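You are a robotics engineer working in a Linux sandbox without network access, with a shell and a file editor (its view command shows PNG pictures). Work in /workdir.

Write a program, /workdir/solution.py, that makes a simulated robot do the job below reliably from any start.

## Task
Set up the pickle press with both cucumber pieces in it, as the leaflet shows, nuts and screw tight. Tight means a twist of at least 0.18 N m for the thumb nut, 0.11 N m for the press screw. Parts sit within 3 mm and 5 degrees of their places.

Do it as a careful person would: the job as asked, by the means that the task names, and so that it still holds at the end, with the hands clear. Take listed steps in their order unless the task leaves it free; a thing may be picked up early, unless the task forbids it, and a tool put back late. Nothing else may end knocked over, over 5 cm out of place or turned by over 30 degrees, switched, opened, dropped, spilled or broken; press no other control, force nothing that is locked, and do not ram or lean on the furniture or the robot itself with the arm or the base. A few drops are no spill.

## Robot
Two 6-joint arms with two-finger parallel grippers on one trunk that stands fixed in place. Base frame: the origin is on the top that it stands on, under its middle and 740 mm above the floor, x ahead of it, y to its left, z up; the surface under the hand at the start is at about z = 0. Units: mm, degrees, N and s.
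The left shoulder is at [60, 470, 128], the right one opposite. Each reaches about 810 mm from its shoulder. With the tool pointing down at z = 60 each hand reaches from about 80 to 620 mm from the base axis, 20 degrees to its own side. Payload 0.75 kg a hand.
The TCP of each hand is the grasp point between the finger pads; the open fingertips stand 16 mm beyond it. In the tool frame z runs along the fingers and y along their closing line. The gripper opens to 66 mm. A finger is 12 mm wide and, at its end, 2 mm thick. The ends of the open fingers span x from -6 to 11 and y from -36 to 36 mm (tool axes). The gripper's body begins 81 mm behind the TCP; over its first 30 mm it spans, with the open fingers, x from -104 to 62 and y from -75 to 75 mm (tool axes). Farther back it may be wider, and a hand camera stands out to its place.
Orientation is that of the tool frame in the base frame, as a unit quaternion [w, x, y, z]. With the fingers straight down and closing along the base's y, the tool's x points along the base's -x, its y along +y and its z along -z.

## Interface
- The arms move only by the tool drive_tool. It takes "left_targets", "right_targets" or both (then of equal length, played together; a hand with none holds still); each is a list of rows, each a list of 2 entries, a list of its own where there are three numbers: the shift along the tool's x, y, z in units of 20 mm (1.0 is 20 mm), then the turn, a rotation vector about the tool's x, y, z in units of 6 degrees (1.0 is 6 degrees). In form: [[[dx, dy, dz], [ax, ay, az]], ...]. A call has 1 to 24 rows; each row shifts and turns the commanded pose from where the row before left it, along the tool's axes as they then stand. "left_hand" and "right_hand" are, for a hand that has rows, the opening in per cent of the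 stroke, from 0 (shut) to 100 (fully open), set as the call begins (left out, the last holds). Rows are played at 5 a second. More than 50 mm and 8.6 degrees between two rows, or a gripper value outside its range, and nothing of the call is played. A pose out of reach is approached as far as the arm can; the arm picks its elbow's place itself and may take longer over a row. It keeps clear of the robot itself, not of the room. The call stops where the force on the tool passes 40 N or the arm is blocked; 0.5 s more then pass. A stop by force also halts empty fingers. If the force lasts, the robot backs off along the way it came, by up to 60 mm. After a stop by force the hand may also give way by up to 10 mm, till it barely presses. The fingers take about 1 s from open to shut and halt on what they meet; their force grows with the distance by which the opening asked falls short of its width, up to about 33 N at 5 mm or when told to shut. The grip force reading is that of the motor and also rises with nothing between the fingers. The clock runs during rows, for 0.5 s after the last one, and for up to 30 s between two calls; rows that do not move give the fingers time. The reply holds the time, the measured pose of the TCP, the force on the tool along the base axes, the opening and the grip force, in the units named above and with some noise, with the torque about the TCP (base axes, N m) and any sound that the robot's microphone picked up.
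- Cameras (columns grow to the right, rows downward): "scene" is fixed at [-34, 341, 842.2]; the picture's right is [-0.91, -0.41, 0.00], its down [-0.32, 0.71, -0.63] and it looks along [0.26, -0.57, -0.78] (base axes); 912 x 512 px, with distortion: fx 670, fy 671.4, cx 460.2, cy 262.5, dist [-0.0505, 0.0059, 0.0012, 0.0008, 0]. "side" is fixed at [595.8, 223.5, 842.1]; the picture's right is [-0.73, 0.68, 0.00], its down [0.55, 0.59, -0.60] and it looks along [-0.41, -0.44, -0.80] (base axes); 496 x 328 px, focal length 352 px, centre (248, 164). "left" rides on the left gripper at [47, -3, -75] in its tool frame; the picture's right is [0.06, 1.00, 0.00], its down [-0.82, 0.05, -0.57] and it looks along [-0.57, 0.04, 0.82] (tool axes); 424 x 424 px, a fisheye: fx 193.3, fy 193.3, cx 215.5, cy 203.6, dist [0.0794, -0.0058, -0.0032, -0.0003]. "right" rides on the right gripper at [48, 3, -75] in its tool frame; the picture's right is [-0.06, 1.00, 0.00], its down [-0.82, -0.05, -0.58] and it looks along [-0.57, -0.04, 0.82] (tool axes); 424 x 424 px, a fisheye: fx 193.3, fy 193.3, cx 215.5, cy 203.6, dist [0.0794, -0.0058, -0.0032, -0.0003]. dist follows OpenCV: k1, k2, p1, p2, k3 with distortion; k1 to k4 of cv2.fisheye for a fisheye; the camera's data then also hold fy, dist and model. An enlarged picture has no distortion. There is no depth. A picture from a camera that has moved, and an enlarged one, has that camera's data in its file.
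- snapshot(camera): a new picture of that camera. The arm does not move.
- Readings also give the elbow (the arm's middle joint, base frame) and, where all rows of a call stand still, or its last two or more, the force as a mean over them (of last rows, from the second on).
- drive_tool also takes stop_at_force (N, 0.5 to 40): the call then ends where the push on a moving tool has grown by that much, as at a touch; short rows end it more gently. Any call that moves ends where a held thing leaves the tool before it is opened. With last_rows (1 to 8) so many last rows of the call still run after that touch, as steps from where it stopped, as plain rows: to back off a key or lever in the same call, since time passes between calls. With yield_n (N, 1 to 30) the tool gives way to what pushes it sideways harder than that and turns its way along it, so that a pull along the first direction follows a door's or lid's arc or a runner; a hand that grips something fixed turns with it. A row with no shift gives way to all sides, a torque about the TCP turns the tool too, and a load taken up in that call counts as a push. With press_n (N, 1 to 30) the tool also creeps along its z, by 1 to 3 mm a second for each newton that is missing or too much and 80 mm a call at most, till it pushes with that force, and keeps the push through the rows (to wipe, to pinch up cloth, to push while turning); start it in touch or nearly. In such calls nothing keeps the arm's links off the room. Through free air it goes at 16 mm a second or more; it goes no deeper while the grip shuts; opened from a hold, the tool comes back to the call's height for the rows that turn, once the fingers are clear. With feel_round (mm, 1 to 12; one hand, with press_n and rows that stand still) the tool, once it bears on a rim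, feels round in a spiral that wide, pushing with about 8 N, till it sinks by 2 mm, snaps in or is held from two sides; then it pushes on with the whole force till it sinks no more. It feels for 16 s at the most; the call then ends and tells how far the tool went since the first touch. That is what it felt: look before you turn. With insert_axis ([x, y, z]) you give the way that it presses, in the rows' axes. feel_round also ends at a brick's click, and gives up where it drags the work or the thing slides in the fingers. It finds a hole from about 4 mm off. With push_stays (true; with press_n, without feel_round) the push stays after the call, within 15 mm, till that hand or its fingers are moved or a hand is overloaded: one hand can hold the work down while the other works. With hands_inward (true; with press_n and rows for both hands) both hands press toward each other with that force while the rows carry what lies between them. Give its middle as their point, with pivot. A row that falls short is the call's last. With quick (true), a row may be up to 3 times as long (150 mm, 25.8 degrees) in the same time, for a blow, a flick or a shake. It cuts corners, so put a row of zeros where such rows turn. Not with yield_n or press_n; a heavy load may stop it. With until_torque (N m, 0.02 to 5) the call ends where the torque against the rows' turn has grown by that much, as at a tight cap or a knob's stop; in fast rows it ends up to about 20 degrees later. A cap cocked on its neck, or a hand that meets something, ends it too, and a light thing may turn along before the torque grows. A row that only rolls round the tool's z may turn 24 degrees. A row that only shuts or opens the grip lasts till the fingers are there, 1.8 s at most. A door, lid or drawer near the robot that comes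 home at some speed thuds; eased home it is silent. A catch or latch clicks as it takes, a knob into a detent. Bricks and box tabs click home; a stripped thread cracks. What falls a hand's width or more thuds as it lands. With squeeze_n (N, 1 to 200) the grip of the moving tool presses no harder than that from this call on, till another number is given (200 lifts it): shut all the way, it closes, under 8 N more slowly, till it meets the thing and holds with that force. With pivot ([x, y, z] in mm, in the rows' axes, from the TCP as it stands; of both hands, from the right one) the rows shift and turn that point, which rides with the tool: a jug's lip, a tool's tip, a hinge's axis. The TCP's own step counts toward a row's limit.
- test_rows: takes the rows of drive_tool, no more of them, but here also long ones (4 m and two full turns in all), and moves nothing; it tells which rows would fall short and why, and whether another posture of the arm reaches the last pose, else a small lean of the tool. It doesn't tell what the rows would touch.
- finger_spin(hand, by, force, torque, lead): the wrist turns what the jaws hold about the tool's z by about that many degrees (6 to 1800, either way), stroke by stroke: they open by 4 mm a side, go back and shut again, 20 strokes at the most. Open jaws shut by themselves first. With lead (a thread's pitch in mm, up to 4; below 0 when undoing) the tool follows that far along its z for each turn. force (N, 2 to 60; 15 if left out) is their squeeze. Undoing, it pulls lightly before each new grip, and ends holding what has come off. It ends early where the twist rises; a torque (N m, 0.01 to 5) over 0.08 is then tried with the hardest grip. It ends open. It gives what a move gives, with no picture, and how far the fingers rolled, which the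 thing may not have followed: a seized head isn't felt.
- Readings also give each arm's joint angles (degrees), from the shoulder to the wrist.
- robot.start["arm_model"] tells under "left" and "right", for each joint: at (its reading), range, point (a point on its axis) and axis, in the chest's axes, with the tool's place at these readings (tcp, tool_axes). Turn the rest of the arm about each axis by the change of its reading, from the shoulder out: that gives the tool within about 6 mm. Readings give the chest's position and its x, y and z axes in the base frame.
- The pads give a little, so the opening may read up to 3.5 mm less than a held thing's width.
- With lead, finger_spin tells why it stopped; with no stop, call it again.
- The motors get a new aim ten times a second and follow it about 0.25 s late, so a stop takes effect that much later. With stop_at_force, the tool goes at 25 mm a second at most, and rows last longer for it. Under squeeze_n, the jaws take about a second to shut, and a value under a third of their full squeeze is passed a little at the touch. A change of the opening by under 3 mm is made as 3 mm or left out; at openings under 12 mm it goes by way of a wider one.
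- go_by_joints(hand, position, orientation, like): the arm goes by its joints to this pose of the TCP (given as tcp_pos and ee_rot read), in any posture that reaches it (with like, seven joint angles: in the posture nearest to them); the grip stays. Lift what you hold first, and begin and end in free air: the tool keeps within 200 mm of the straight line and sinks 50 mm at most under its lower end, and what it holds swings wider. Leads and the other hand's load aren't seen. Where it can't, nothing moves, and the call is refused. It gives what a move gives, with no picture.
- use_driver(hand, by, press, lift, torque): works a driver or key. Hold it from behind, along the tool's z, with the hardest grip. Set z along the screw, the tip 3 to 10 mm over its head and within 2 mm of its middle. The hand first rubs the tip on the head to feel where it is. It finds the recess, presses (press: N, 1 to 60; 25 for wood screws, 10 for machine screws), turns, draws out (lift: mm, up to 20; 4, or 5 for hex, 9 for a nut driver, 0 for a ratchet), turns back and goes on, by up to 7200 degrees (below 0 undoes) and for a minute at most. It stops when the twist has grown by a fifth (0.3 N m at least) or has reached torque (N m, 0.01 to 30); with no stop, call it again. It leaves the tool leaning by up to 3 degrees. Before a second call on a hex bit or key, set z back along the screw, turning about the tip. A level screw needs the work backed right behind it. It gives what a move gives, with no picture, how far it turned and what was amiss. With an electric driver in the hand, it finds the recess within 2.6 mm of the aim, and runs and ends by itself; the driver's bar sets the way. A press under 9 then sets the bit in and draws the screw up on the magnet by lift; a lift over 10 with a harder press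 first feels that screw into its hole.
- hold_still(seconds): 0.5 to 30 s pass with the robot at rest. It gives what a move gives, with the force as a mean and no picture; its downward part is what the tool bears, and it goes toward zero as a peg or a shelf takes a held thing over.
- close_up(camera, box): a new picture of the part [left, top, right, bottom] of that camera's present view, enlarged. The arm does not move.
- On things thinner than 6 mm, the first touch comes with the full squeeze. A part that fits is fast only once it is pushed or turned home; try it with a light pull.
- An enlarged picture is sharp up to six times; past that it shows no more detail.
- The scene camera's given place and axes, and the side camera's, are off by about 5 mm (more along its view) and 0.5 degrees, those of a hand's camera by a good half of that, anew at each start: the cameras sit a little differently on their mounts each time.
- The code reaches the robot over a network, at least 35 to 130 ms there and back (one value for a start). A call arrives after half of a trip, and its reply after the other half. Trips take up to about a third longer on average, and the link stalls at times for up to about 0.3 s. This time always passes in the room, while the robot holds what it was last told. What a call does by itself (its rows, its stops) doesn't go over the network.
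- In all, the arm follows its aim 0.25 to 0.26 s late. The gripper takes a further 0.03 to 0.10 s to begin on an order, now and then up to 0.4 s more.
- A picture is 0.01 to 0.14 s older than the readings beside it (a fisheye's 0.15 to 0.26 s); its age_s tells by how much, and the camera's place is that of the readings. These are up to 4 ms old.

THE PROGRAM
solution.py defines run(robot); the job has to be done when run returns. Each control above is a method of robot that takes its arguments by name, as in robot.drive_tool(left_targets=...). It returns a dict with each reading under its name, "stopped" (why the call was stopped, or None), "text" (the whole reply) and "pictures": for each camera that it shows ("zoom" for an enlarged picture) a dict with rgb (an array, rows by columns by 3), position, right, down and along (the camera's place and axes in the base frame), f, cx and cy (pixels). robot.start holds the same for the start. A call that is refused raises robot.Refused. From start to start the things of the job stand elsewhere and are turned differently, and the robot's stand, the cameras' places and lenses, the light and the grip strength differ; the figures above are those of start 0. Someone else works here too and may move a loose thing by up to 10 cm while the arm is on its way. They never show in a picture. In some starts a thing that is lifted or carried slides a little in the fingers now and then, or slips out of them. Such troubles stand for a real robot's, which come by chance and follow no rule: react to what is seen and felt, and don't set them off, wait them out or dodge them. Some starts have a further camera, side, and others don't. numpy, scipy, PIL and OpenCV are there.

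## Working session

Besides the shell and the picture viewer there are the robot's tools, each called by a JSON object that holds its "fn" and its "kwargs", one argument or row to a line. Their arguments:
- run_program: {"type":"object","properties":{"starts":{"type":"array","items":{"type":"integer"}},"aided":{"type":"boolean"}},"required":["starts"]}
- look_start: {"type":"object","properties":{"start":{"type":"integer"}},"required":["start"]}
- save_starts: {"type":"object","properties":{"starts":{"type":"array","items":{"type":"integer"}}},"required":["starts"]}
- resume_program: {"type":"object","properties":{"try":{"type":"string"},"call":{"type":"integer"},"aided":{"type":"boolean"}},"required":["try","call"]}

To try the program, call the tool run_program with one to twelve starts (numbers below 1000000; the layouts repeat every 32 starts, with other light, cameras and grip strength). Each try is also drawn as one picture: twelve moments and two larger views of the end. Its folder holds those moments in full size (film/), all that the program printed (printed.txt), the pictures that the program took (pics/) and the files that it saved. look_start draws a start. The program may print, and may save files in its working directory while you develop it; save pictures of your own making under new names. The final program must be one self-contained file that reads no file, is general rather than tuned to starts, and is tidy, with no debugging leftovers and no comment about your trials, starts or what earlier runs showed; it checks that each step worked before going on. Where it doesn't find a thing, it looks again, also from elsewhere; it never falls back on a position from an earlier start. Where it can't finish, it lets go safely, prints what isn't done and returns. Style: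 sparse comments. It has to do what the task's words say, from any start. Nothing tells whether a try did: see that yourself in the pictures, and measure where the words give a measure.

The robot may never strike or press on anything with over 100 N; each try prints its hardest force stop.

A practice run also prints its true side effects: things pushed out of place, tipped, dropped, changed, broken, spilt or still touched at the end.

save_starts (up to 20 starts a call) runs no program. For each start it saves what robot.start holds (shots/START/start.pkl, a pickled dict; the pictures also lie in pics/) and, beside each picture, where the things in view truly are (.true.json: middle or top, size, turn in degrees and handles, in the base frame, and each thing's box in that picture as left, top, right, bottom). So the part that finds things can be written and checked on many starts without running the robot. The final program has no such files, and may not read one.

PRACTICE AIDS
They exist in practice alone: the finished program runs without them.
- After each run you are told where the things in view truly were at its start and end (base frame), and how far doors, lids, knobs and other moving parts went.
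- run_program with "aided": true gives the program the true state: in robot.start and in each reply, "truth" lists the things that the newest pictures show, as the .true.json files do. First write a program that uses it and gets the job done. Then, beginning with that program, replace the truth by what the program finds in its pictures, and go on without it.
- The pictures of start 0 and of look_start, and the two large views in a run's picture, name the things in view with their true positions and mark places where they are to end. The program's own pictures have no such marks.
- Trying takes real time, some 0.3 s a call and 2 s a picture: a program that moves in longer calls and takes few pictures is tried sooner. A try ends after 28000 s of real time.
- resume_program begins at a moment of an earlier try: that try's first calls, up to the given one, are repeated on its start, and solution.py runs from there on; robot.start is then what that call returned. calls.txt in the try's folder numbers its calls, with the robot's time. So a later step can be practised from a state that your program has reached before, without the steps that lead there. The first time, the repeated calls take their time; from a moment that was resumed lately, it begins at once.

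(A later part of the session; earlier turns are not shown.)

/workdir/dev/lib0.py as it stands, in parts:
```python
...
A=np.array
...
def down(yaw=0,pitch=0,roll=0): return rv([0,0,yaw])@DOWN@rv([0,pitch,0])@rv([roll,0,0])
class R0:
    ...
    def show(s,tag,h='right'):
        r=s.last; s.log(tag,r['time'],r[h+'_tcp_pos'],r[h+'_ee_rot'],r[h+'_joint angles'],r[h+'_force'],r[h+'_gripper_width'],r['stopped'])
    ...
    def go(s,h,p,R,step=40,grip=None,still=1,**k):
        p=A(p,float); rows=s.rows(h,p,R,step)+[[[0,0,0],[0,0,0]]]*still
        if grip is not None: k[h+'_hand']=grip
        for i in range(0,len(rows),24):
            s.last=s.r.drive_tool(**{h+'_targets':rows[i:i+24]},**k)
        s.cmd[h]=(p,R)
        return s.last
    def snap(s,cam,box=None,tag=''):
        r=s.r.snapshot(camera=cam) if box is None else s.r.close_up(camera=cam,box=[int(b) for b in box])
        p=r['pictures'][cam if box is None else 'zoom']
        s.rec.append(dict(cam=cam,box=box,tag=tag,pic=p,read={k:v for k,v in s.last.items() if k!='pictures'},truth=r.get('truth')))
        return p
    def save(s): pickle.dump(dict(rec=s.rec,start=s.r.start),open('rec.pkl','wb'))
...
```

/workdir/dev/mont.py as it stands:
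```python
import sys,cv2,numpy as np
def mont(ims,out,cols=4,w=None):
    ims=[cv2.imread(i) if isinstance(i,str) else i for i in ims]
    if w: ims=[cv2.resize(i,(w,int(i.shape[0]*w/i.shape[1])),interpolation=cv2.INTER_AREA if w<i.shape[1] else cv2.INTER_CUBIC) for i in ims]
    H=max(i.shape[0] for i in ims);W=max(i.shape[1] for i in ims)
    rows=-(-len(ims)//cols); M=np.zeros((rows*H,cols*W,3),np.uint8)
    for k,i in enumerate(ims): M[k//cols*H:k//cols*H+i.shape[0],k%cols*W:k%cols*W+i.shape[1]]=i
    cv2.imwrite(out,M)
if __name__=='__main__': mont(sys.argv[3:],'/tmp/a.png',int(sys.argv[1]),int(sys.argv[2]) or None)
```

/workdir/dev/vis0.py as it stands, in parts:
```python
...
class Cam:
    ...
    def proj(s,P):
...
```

View /tmp/a.png

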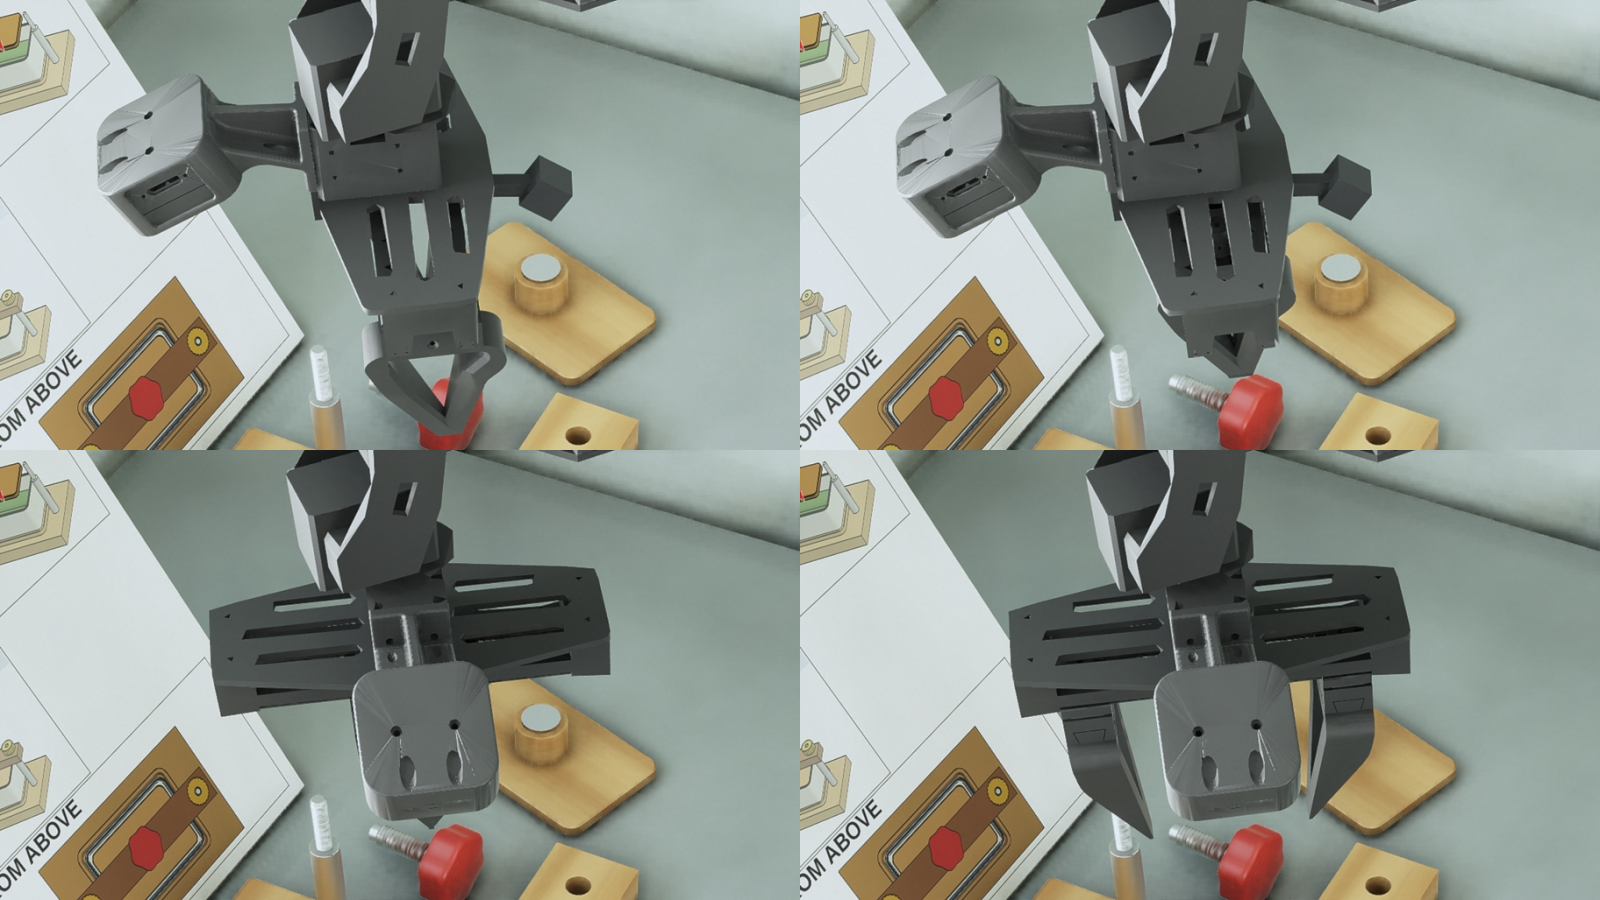

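View /tmp/b.png

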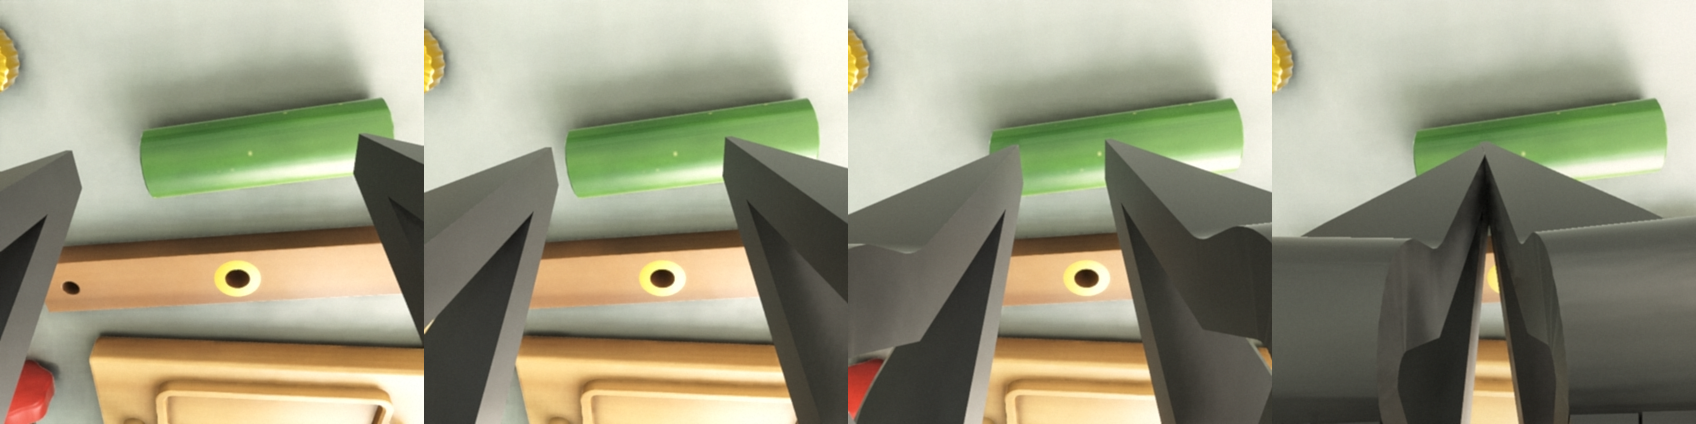

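```bash
cd /workdir; cat > dev/truth.py <<'E'
import json,glob,numpy as np
def truth(i):
    th={}
    for f in glob.glob(f'/workdir/shots/{i%32}/pics/*.true.json'):
        for t in json.load(open(f))['things']: th[(t['name'],tuple(t['centre']))]=t
    return list(th.values())
if __name__=='__main__':
    for i in range(32):
        T=truth(i); g=lambda n:[t for t in T if t['name']==n]
        f=np.array(g('press frame')[0]['centre'][:2])
        print(i,f,[((np.array(t['centre'][:2])-f).tolist(),t['yaw']) for t in g('leaflet') if t['centre'][1]<300],[t['centre'][:2] for t in g('new cartridge')],[(t['centre'][:2],t['yaw']) for t in g('bamboo board')])
E
python3 dev/truth.py | tr -d ' ' | sed 's/\.0//g'
cat > solution.py <<'E'
import sys; sys.path.insert(0,'/workdir/dev')
from lib0 import *
def run(robot):
    s=R0(robot)
    for h,sg in (('left',1),('right',-1)):
        p=s.cmd[h][0]; s.go(h,[p[0],p[1],max(p[2],240)],down(0),still=0); s.go(h,[270,400*sg,330],down(0),still=0)
    s.snap('scene'); 
    if 'side' in robot.start['pictures']: s.snap('side')
    V={'right':[([330,-400,270],0,0),([200,-260,270],0,0),([200,-130,240],0,15),([300,-170,250],60,0),([360,-220,240],120,-15),([380,-250,250],0,0),([300,-330,240],-60,0)],
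       'left':[([360,220,270],0,0),([210,200,260],0,0),([210,100,230],-60,0),([300,130,240],-100,-15),([300,130,240],0,15)]}
    for h,sg in (('right',-1),('left',1)):
        for p,y,pi in V[h]:
            s.go(h,p,down(y,pi),still=4); s.snap(h); s.show('v',h)
        s.go(h,[260,340*sg,330],down(0),still=3)
        s.snap(h,[130,110,300,280],tag='fing')
    s.save()
E
```

```text
0[395.-170.][([187,10],-92)][[335,250]][([189,-3],-105)]
1[295.-70.][([222,8],-91)][[235,350]][([133,215],-53)]
2[345.-70.][([204,84],-86)][[285,350]][([225,145],-90)]
3[345.-70.][([207,-42],-90)][[285,350]][([225,145],-90)]
4[395.-70.][([219,0],-90)][[335,350]][([275,145],-90)]
5[395.-120.][([214,69],-92)][[335,300]][([254,87],-75)]
6[345.-120.][([202,-72],-95)][[285,300]][([256,103],-96)]
7[345.-70.][([215,16],-90)][[285,350]][([225,145],-90)]
8[345.-70.][([210,17],-90)][[285,350]][([124,114],-82)]
9[345.-170.][([218,-2],-89)][[285,250]][([144,4],-82)]
10[345.-70.][([201,-57],-88)][[285,350]][([264,197],-87)]
11[395.-170.][][[335,250]][]
12[395.-120.][([199,-21],-92)][[335,300]][([331,64],-95)]
13[345.-70.][([209,33],-93)][[285,350]][([225,145],-90)]
14[345.-70.][([219,0],-90)][[285,350]][([167,148],-101)]
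15[345.-70.][([222,51],-89)][[285,350]][([225,137],-72)]
16[345.-120.][([219,1],-90)][[285,300]][([199,132],-81)]
17[345.-120.][([214,52],-91)][[285,300]][([225,95],-90)]
18[395.-70.][([194,33],-89)][[335,350]][([251,185],-104)]
19[345.-70.][([218,-50],-88)][[285,350]][([148,138],-58)]
20[395.-70.][([207,11],-89)][[335,350]][([252,169],-52)]
21[345.-70.][([203,56],-84)][[285,350]][([226,144],-89)]
22[395.-70.][([197,-90],-91)][[335,350]][([275,145],-90)]
23[395.-120.][([219,0],-90)][[335,300]][([321,137],-82)]
24[395.-120.][([219,0],-90)][[335,300]][([275,95],-90)]
25[345.-70.][([226,-21],-90)][[285,350]][([192,78],-87)]
26[395.-120.][([219,0],-90)][[335,300]][([156,-14],-114)]
27[345.-120.][([215,21],-93)][[285,300]][([225,95],-90)]
28[345.-70.][([223,-2],-91)][[285,350]][([225,145],-90)]
29[395.-120.][([219,0],-90)][[335,300]][([276,102],-88)]
30[395.-120.][([200,77],-92)][[335,300]][([275,95],-90)]
31[395.-120.][([188,-42],-90)][[335,300]][([295,92],-91)]
```

{"fn": "run_program", "kwargs": {
  "starts": [33,35,41,43,46,51]
}}

```text
start 33: the program ran to its end; ended at 48 s after 34 calls; force stops 0; side effects: none; picture: runs/008_start33/film.png
truly, at the start (base frame, mm): enamel dish middle [323.0, 177.0, 25.0], turned -119.0 degrees; cucumber piece middle [42.0, 169.0, 18.0], turned -164.0 degrees; cucumber piece middle [152.0, 192.0, 22.0], turned -39.0 degrees; drop lid middle [340.0, -340.0, 15.0], turned -84.0 degrees; yoke bar middle [126.0, 14.0, 8.0], turned 65.0 degrees; thumb nut middle [158.0, -370.0, 8.0], turned -143.0 degrees; thumb nut middle [13.0, -309.0, 8.0], turned -44.0 degrees; press screw middle [79.0, -168.0, 21.0], turned -45.0 degrees; press frame middle [295.0, -70.0, 62.0], turned -90.0 degrees; leaflet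 middle [517.0, -62.0, 133.0], turned -91.0 degrees; new cartridge middle [235.0, 350.0, 38.0], turned 90.0 degrees; bamboo board middle [133.0, 215.0, 5.0], turned -53.0 degrees; screw stand middle [200.0, -248.0, 11.0], turned -90.0 degrees; lock knob middle [255.0, 520.0, 159.0], turned -117.0 degrees; filter housing middle [256.0, 521.0, 87.0], turned 107.0 degrees; stained cartridge middle [255.0, 520.0, 70.0], turned 90.0 degrees
truly, at the end (base frame, mm): enamel dish middle [323.0, 177.0, 25.0], turned -119.0 degrees; cucumber piece middle [42.0, 169.0, 18.0], turned -164.0 degrees; cucumber piece middle [152.0, 192.0, 22.0], turned -39.0 degrees; drop lid middle [340.0, -340.0, 15.0], turned -84.0 degrees; yoke bar middle [126.0, 14.0, 8.0], turned 65.0 degrees; thumb nut middle [158.0, -370.0, 8.0], turned -143.0 degrees; thumb nut middle [13.0, -309.0, 8.0], turned -44.0 degrees; press screw middle [79.0, -168.0, 21.0], turned -45.0 degrees; lock knob middle [255.0, 520.0, 159.0], turned -117.0 degrees; sealing collar middle [255.0, 520.0, 116.0], turned -90.0 degrees; new cartridge middle [235.0, 350.0, 38.0], turned 90.0 degrees; filter housing middle [256.0, 521.0, 87.0], turned 107.0 degrees; stained cartridge middle [255.0, 520.0, 70.0], turned 90.0 degrees; screw stand middle [200.0, -248.0, 11.0], turned -90.0 degrees; bamboo board middle [133.0, 215.0, 5.0], turned -53.0 degrees; leaflet middle [514.0, 550.0, 133.0], turned -90.0 degrees

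start 35: the program ran to its end; ended at 47 s after 34 calls; force stops 0; side effects: none; picture: runs/008_start35/film.png
truly, at the start (base frame, mm): enamel dish middle [447.0, 219.0, 25.0], turned 10.0 degrees; cucumber piece middle [245.0, 263.0, 15.0], turned -2.0 degrees; cucumber piece middle [350.0, 110.0, 15.0], turned 171.0 degrees; drop lid middle [298.0, -360.0, 15.0], turned 17.0 degrees; yoke bar middle [235.0, -72.0, 8.0], turned -89.0 degrees; thumb nut middle [133.0, -34.0, 8.0], turned 127.0 degrees; thumb nut middle [104.0, -342.0, 8.0], turned 60.0 degrees; press screw middle [128.0, -222.0, 21.0], turned 118.0 degrees; bamboo board middle [225.0, 145.0, 5.0], turned -90.0 degrees; press frame middle [345.0, -70.0, 62.0], turned -90.0 degrees; screw stand middle [250.0, -248.0, 11.0], turned -90.0 degrees; leaflet middle [552.0, -112.0, 133.0], turned -90.0 degrees; new cartridge middle [285.0, 350.0, 38.0], turned 90.0 degrees
truly, at the end (base frame, mm): enamel dish middle [447.0, 219.0, 25.0], turned 10.0 degrees; cucumber piece middle [245.0, 263.0, 15.0], turned -2.0 degrees; cucumber piece middle [350.0, 110.0, 15.0], turned 171.0 degrees; drop lid middle [298.0, -360.0, 15.0], turned 17.0 degrees; yoke bar middle [235.0, -72.0, 8.0], turned -89.0 degrees; thumb nut middle [133.0, -34.0, 8.0], turned 127.0 degrees; thumb nut middle [104.0, -342.0, 8.0], turned 60.0 degrees; press screw middle [128.0, -222.0, 21.0], turned 118.0 degrees; lock knob middle [305.0, 520.0, 159.0], turned -90.0 degrees; sealing collar middle [305.0, 520.0, 116.0], turned -90.0 degrees; new cartridge middle [285.0, 350.0, 38.0], turned 90.0 degrees; filter housing middle [305.0, 520.0, 87.0], turned 90.0 degrees; stained cartridge middle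 [305.0, 520.0, 70.0], turned 90.0 degrees; screw stand middle [250.0, -248.0, 11.0], turned -90.0 degrees; bamboo board middle [225.0, 145.0, 5.0], turned -90.0 degrees; press frame middle [345.0, -70.0, 62.0], turned -90.0 degrees

start 41: the program ran to its end; ended at 45 s after 34 calls; force stops 0; side effects: none; picture: runs/008_start41/film.png
truly, at the start (base frame, mm): enamel dish middle [368.0, 42.0, 25.0], turned 5.0 degrees; cucumber piece middle [184.0, -177.0, 15.0], turned -28.0 degrees; cucumber piece middle [175.0, 9.0, 21.0], turned -82.0 degrees; drop lid middle [396.0, -464.0, 15.0], turned -34.0 degrees; yoke bar middle [177.0, 172.0, 8.0], turned -1.0 degrees; thumb nut middle [231.0, -278.0, 8.0], turned 147.0 degrees; thumb nut middle [122.0, -315.0, 8.0], turned -8.0 degrees; press screw middle [239.0, -438.0, 21.0], turned 15.0 degrees; press frame middle [345.0, -170.0, 62.0], turned -90.0 degrees; new cartridge middle [285.0, 250.0, 38.0], turned 90.0 degrees; screw stand middle [250.0, -348.0, 11.0], turned -90.0 degrees; leaflet middle [563.0, -172.0, 133.0], turned -89.0 degrees; bamboo board middle [144.0, 4.0, 5.0], turned -82.0 degrees; sealing collar middle [305.0, 420.0, 116.0], turned -90.0 degrees; filter housing middle [305.0, 420.0, 87.0], turned 90.0 degrees; stained cartridge middle [305.0, 420.0, 70.0], turned 90.0 degrees
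truly, at the end (base frame, mm): enamel dish middle [368.0, 42.0, 25.0], turned 5.0 degrees; cucumber piece middle [184.0, -177.0, 15.0], turned -28.0 degrees; cucumber piece middle [175.0, 9.0, 21.0], turned -82.0 degrees; drop lid middle [396.0, -464.0, 15.0], turned -34.0 degrees; yoke bar middle [177.0, 172.0, 8.0], turned -1.0 degrees; thumb nut middle [231.0, -278.0, 8.0], turned 147.0 degrees; thumb nut middle [122.0, -315.0, 8.0], turned -8.0 degrees; press screw middle [239.0, -438.0, 21.0], turned 15.0 degrees; lock knob middle [305.0, 420.0, 159.0], turned -90.0 degrees; filter housing middle [305.0, 420.0, 87.0], turned 90.0 degrees; stained cartridge middle [305.0, 420.0, 70.0], turned 90.0 degrees; new cartridge middle [285.0, 250.0, 38.0], turned 90.0 degrees; screw stand middle [250.0, -348.0, 11.0], turned -90.0 degrees; press frame middle [345.0, -170.0, 62.0], turned -90.0 degrees; leaflet middle [564.0, 450.0, 133.0], turned -90.0 degrees; leaflet middle [563.0, -172.0, 133.0], turned -89.0 degrees

start 43: the program ran to its end; ended at 46 s after 34 calls; force stops 0; side effects: none; picture: runs/008_start43/film.png
truly, at the start (base frame, mm): enamel dish middle [425.0, 82.0, 25.0], turned 32.0 degrees; cucumber piece middle [182.0, 195.0, 15.0], turned -25.0 degrees; cucumber piece middle [170.0, -117.0, 15.0], turned -89.0 degrees; drop lid middle [413.0, -368.0, 15.0], turned 155.0 degrees; yoke bar middle [137.0, -241.0, 8.0], turned -163.0 degrees; thumb nut middle [203.0, -351.0, 8.0], turned -143.0 degrees; thumb nut middle [480.0, -472.0, 8.0], turned -111.0 degrees; press screw middle [272.0, -124.0, 21.0], turned 42.0 degrees; lock knob middle [355.0, 420.0, 159.0], turned -90.0 degrees; filter housing middle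 [355.0, 420.0, 87.0], turned 90.0 degrees; stained cartridge middle [355.0, 420.0, 70.0], turned 90.0 degrees; leaflet middle [614.0, 450.0, 133.0], turned -90.0 degrees; screw stand middle [300.0, -348.0, 11.0], turned -90.0 degrees; steel tray middle [335.0, 610.0, 14.0], turned -90.0 degrees; new cartridge middle [335.0, 250.0, 38.0], turned 90.0 degrees; press frame middle [395.0, -170.0, 62.0], turned -90.0 degrees
truly, at the end (base frame, mm): enamel dish middle [425.0, 82.0, 25.0], turned 32.0 degrees; cucumber piece middle [182.0, 195.0, 15.0], turned -25.0 degrees; cucumber piece middle [170.0, -117.0, 15.0], turned -89.0 degrees; drop lid middle [413.0, -368.0, 15.0], turned 155.0 degrees; yoke bar middle [137.0, -241.0, 8.0], turned -163.0 degrees; thumb nut middle [203.0, -351.0, 8.0], turned -143.0 degrees; thumb nut middle [480.0, -472.0, 8.0], turned -111.0 degrees; press screw middle [272.0, -124.0, 21.0], turned 42.0 degrees; lock knob middle [355.0, 420.0, 159.0], turned -90.0 degrees; filter housing middle [355.0, 420.0, 87.0], turned 90.0 degrees; stained cartridge middle [355.0, 420.0, 70.0], turned 90.0 degrees; new cartridge middle [335.0, 250.0, 38.0], turned 90.0 degrees; screw stand middle [300.0, -348.0, 11.0], turned -90.0 degrees; press frame middle [395.0, -170.0, 62.0], turned -90.0 degrees; steel tray middle [335.0, 610.0, 14.0], turned -90.0 degrees; leaflet middle [614.0, 450.0, 133.0], turned -90.0 degrees

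start 46: the program ran to its end; ended at 48 s after 34 calls; force stops 0; side effects: none; picture: runs/008_start46/film.png
truly, at the start (base frame, mm): enamel dish middle [389.0, 214.0, 25.0], turned 67.0 degrees; cucumber piece middle [122.0, -57.0, 15.0], turned -87.0 degrees; cucumber piece middle [197.0, 142.0, 21.0], turned -101.0 degrees; drop lid middle [120.0, -284.0, 15.0], turned 98.0 degrees; yoke bar middle [382.0, -320.0, 8.0], turned 89.0 degrees; thumb nut middle [327.0, -243.0, 8.0], turned 162.0 degrees; thumb nut middle [221.0, 44.0, 8.0], turned -33.0 degrees; press screw middle [276.0, -354.0, 21.0], turned 114.0 degrees; press frame middle [345.0, -70.0, 62.0], turned -90.0 degrees; screw stand middle [250.0, -248.0, 11.0], turned -90.0 degrees; bamboo board middle [167.0, 148.0, 5.0], turned -101.0 degrees; new cartridge middle [285.0, 350.0, 38.0], turned 90.0 degrees; leaflet middle [564.0, -70.0, 133.0], turned -90.0 degrees; lock knob middle [305.0, 520.0, 159.0], turned -90.0 degrees; sealing collar middle [305.0, 520.0, 116.0], turned -90.0 degrees; filter housing middle [305.0, 520.0, 87.0], turned 90.0 degrees
truly, at the end (base frame, mm): enamel dish middle [389.0, 214.0, 25.0], turned 67.0 degrees; cucumber piece middle [122.0, -57.0, 15.0], turned -87.0 degrees; cucumber piece middle [197.0, 142.0, 21.0], turned -101.0 degrees; drop lid middle [120.0, -284.0, 15.0], turned 98.0 degrees; yoke bar middle [382.0, -320.0, 8.0], turned 89.0 degrees; thumb nut middle [327.0, -243.0, 8.0], turned 162.0 degrees; thumb nut middle [221.0, 44.0, 8.0], turned -33.0 degrees; press screw middle [276.0, -354.0, 21.0], turned 114.0 degrees; lock knob middle [305.0, 520.0, 159.0], turned -90.0 degrees; sealing collar middle [305.0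, 520.0, 116.0], turned -90.0 degrees; new cartridge middle [285.0, 350.0, 38.0], turned 90.0 degrees; filter housing middle [305.0, 520.0, 87.0], turned 90.0 degrees; stained cartridge middle [305.0, 520.0, 70.0], turned 90.0 degrees; screw stand middle [250.0, -248.0, 11.0], turned -90.0 degrees; bamboo board middle [167.0, 148.0, 5.0], turned -101.0 degrees; press frame middle [345.0, -70.0, 62.0], turned -90.0 degrees

start 51: the program ran to its end; ended at 46 s after 34 calls; force stops 0; side effects: none; picture: runs/008_start51/film.png
truly, at the start (base frame, mm): enamel dish middle [425.0, 180.0, 25.0], turned -28.0 degrees; cucumber piece middle [145.0, -124.0, 15.0], turned 110.0 degrees; cucumber piece middle [105.0, 152.0, 21.0], turned 119.0 degrees; drop lid middle [385.0, -280.0, 15.0], turned 96.0 degrees; yoke bar middle [229.0, -59.0, 8.0], turned -99.0 degrees; thumb nut middle [132.0, -331.0, 8.0], turned -131.0 degrees; thumb nut middle [259.0, -361.0, 8.0], turned 80.0 degrees; press screw middle [228.0, -273.0, 16.0], turned 178.0 degrees; screw stand middle [288.0, -245.0, 11.0], turned -63.0 degrees; press frame middle [345.0, -70.0, 62.0], turned -90.0 degrees; leaflet middle [563.0, -120.0, 133.0], turned -88.0 degrees; bamboo board middle [148.0, 138.0, 5.0], turned -58.0 degrees; new cartridge middle [285.0, 350.0, 38.0], turned 90.0 degrees
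truly, at the end (base frame, mm): enamel dish middle [425.0, 180.0, 25.0], turned -28.0 degrees; cucumber piece middle [145.0, -124.0, 15.0], turned 110.0 degrees; cucumber piece middle [105.0, 152.0, 21.0], turned 119.0 degrees; drop lid middle [385.0, -280.0, 15.0], turned 96.0 degrees; yoke bar middle [229.0, -59.0, 8.0], turned -99.0 degrees; thumb nut middle [132.0, -331.0, 8.0], turned -131.0 degrees; thumb nut middle [259.0, -361.0, 8.0], turned 80.0 degrees; press screw middle [228.0, -273.0, 16.0], turned 178.0 degrees; lock knob middle [305.0, 520.0, 159.0], turned -90.0 degrees; sealing collar middle [305.0, 520.0, 116.0], turned -90.0 degrees; new cartridge middle [285.0, 350.0, 38.0], turned 90.0 degrees; filter housing middle [305.0, 520.0, 87.0], turned 90.0 degrees; stained cartridge middle [305.0, 520.0, 70.0], turned 90.0 degrees; screw stand middle [288.0, -245.0, 11.0], turned -63.0 degrees; bamboo board middle [148.0, 138.0, 5.0], turned -58.0 degrees; press frame middle [345.0, -70.0, 62.0], turned -90.0 degrees
```

```bash
cd /workdir
python3 dev/mont.py 4 400 $(ls runs/008_start33/pics/*_right.png | tail -7) $(ls runs/008_start33/pics/*_left.png | tail -5)
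```

```text
(no output)
```

View /tmp/a.png

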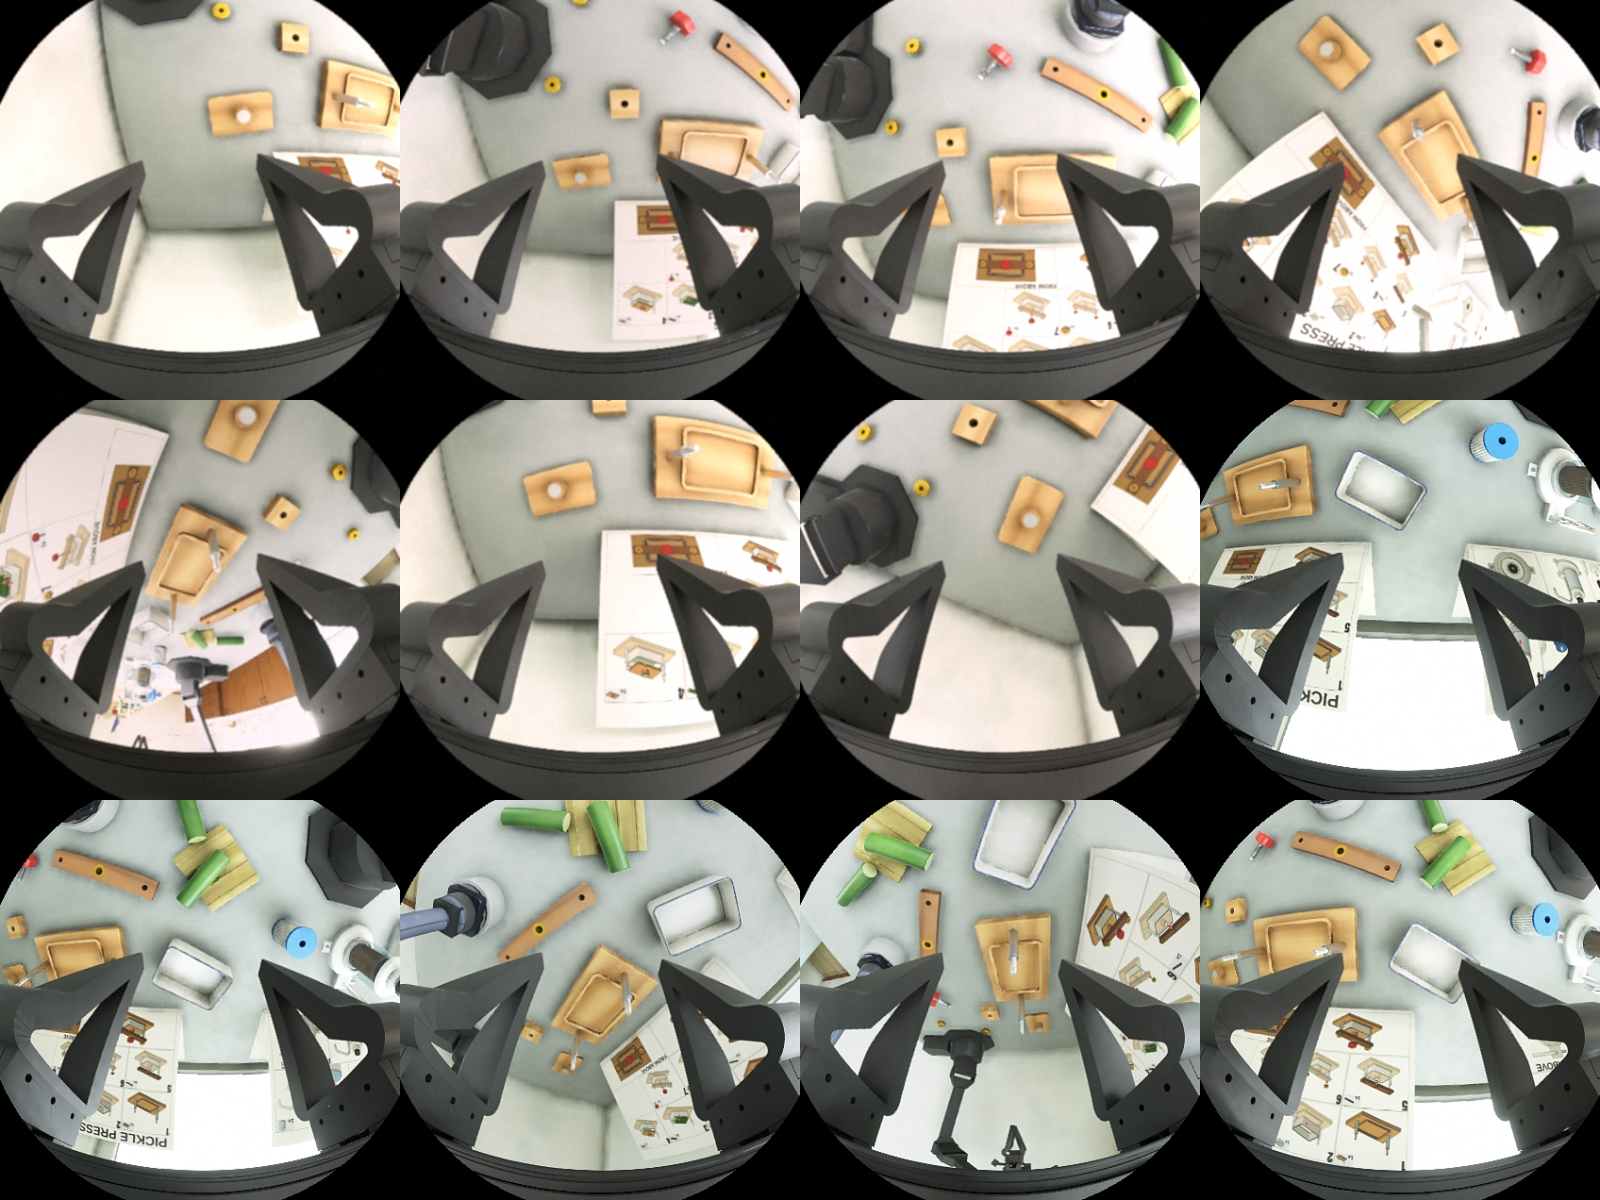

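```bash
cd /workdir; cat > solution.py <<'E'
import sys; sys.path.insert(0,'/workdir/dev')
from lib0 import *
from vis0 import Cam
def run(robot):
    s=R0(robot)
    def zoom(cam,P,half,tag):
        c=Cam(s.snap(cam,tag='raw') if cam in('left','right') else robot.start['pictures'][cam]); u,v=c.proj(P)
        if cam=='right': u+=0
        s.snap(cam,[u-half,v-half,u+half,v+half],tag=tag)
    s.go('left',[270,400,330],down(0),still=0)
    for P,t in (([395,-80,100],'post'),([395,-170,20],'rim'),([388,-335,21],'screw'),([412,57,25],'dish'),([370,-448,15],'lid'),([160,-330,8],'nuts')):
        zoom('scene',A(P,float),60 if t in('rim','dish') else 42,t)
    h='right'
    s.go(h,[440,-335,150],down(0),still=4); zoom(h,A([388,-335,21.]),45,'screw')
    s.go(h,[395,-270,180],down(90),still=4); zoom(h,A([395,-260,110.]),45,'post')
    s.go(h,[395,-150,150],down(90),still=4); zoom(h,A([395,-170,20.]),85,'rim')
    s.go(h,[310,-195,150],down(0),still=0); s.go(h,[290,-285,80],down(0),still=4); zoom(h,A([280,-285,16.]),35,'yhole');zoom(h,A([300,-348,22.]),35,'stand')
    s.go(h,[290,-195,80],down(0),still=4); zoom(h,A([269,-195,16.]),35,'ycentre')
    s.go(h,[190,-303,70],down(0),still=4); zoom(h,A([164,-303,16.]),40,'nut')
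    s.go(h,[300,-400,250],down(0),still=0)
    h='left'
    s.go(h,[400,100,200],down(0),still=0);s.go(h,[420,80,130],down(0),still=4); zoom(h,A([412,57,50.]),100,'dish')
    s.go(h,[400,100,220],down(0),still=0)
    s.save()
E
```

```text
(no output)
```

{"fn": "run_program", "kwargs": {
  "starts": [0]
}}

```text
start 0: the program ran to its end; ended at 29 s after 34 calls; force stops 0; side effects: none; picture: runs/009_start0/film.png
truly, at the start (base frame, mm): enamel dish middle [412.0, 57.0, 25.0], turned 92.0 degrees; cucumber piece middle [198.0, -188.0, 15.0], turned -81.0 degrees; cucumber piece middle [219.0, -11.0, 21.0], turned -105.0 degrees; drop lid middle [370.0, -448.0, 15.0], turned 161.0 degrees; yoke bar middle [269.0, -195.0, 8.0], turned -83.0 degrees; thumb nut middle [164.0, -303.0, 8.0], turned -12.0 degrees; thumb nut middle [147.0, -366.0, 8.0], turned 79.0 degrees; press screw middle [388.0, -335.0, 21.0], turned -5.0 degrees; bamboo board middle [189.0, -3.0, 5.0], turned -105.0 degrees; screw stand middle [300.0, -348.0, 11.0], turned -90.0 degrees; press frame middle [395.0, -170.0, 62.0], turned -90.0 degrees; new cartridge middle [335.0, 250.0, 38.0], turned 90.0 degrees; leaflet middle [582.0, -160.0, 133.0], turned -92.0 degrees; lock knob middle [355.0, 420.0, 159.0], turned -90.0 degrees; sealing collar middle [355.0, 420.0, 116.0], turned -90.0 degrees; filter housing middle [355.0, 420.0, 87.0], turned 90.0 degrees
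truly, at the end (base frame, mm): enamel dish middle [412.0, 57.0, 25.0], turned 92.0 degrees; cucumber piece middle [198.0, -188.0, 15.0], turned -81.0 degrees; cucumber piece middle [219.0, -11.0, 21.0], turned -105.0 degrees; drop lid middle [370.0, -448.0, 15.0], turned 161.0 degrees; yoke bar middle [269.0, -195.0, 8.0], turned -83.0 degrees; thumb nut middle [164.0, -303.0, 8.0], turned -12.0 degrees; thumb nut middle [147.0, -366.0, 8.0], turned 79.0 degrees; press screw middle [388.0, -335.0, 21.0], turned -5.0 degrees; new cartridge middle [335.0, 250.0, 38.0], turned 90.0 degrees; screw stand middle [300.0, -348.0, 11.0], turned -90.0 degrees; bamboo board middle [189.0, -3.0, 5.0], turned -105.0 degrees; press frame middle [395.0, -170.0, 62.0], turned -90.0 degrees; leaflet middle [582.0, -160.0, 133.0], turned -92.0 degrees; filter housing middle [355.0, 420.0, 87.0], turned 90.0 degrees; stained cartridge middle [355.0, 420.0, 70.0], turned 90.0 degrees; leaflet middle [614.0, 450.0, 133.0], turned -90.0 degrees
```

```bash
cd /workdir; D=$(ls -d runs/*|tail -1); Z=($(ls $D/pics/*zoom.png)); python3 - <<E
import sys; sys.path.insert(0,'dev')
from mont import *
Z="${Z[@]}".split()
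mont([cv2.imread(z)[:,200:714] for z in Z[:6]],'/tmp/b.png',3); mont(Z[6:],'/tmp/a.png',4)
E
```

```text
(no output)
```

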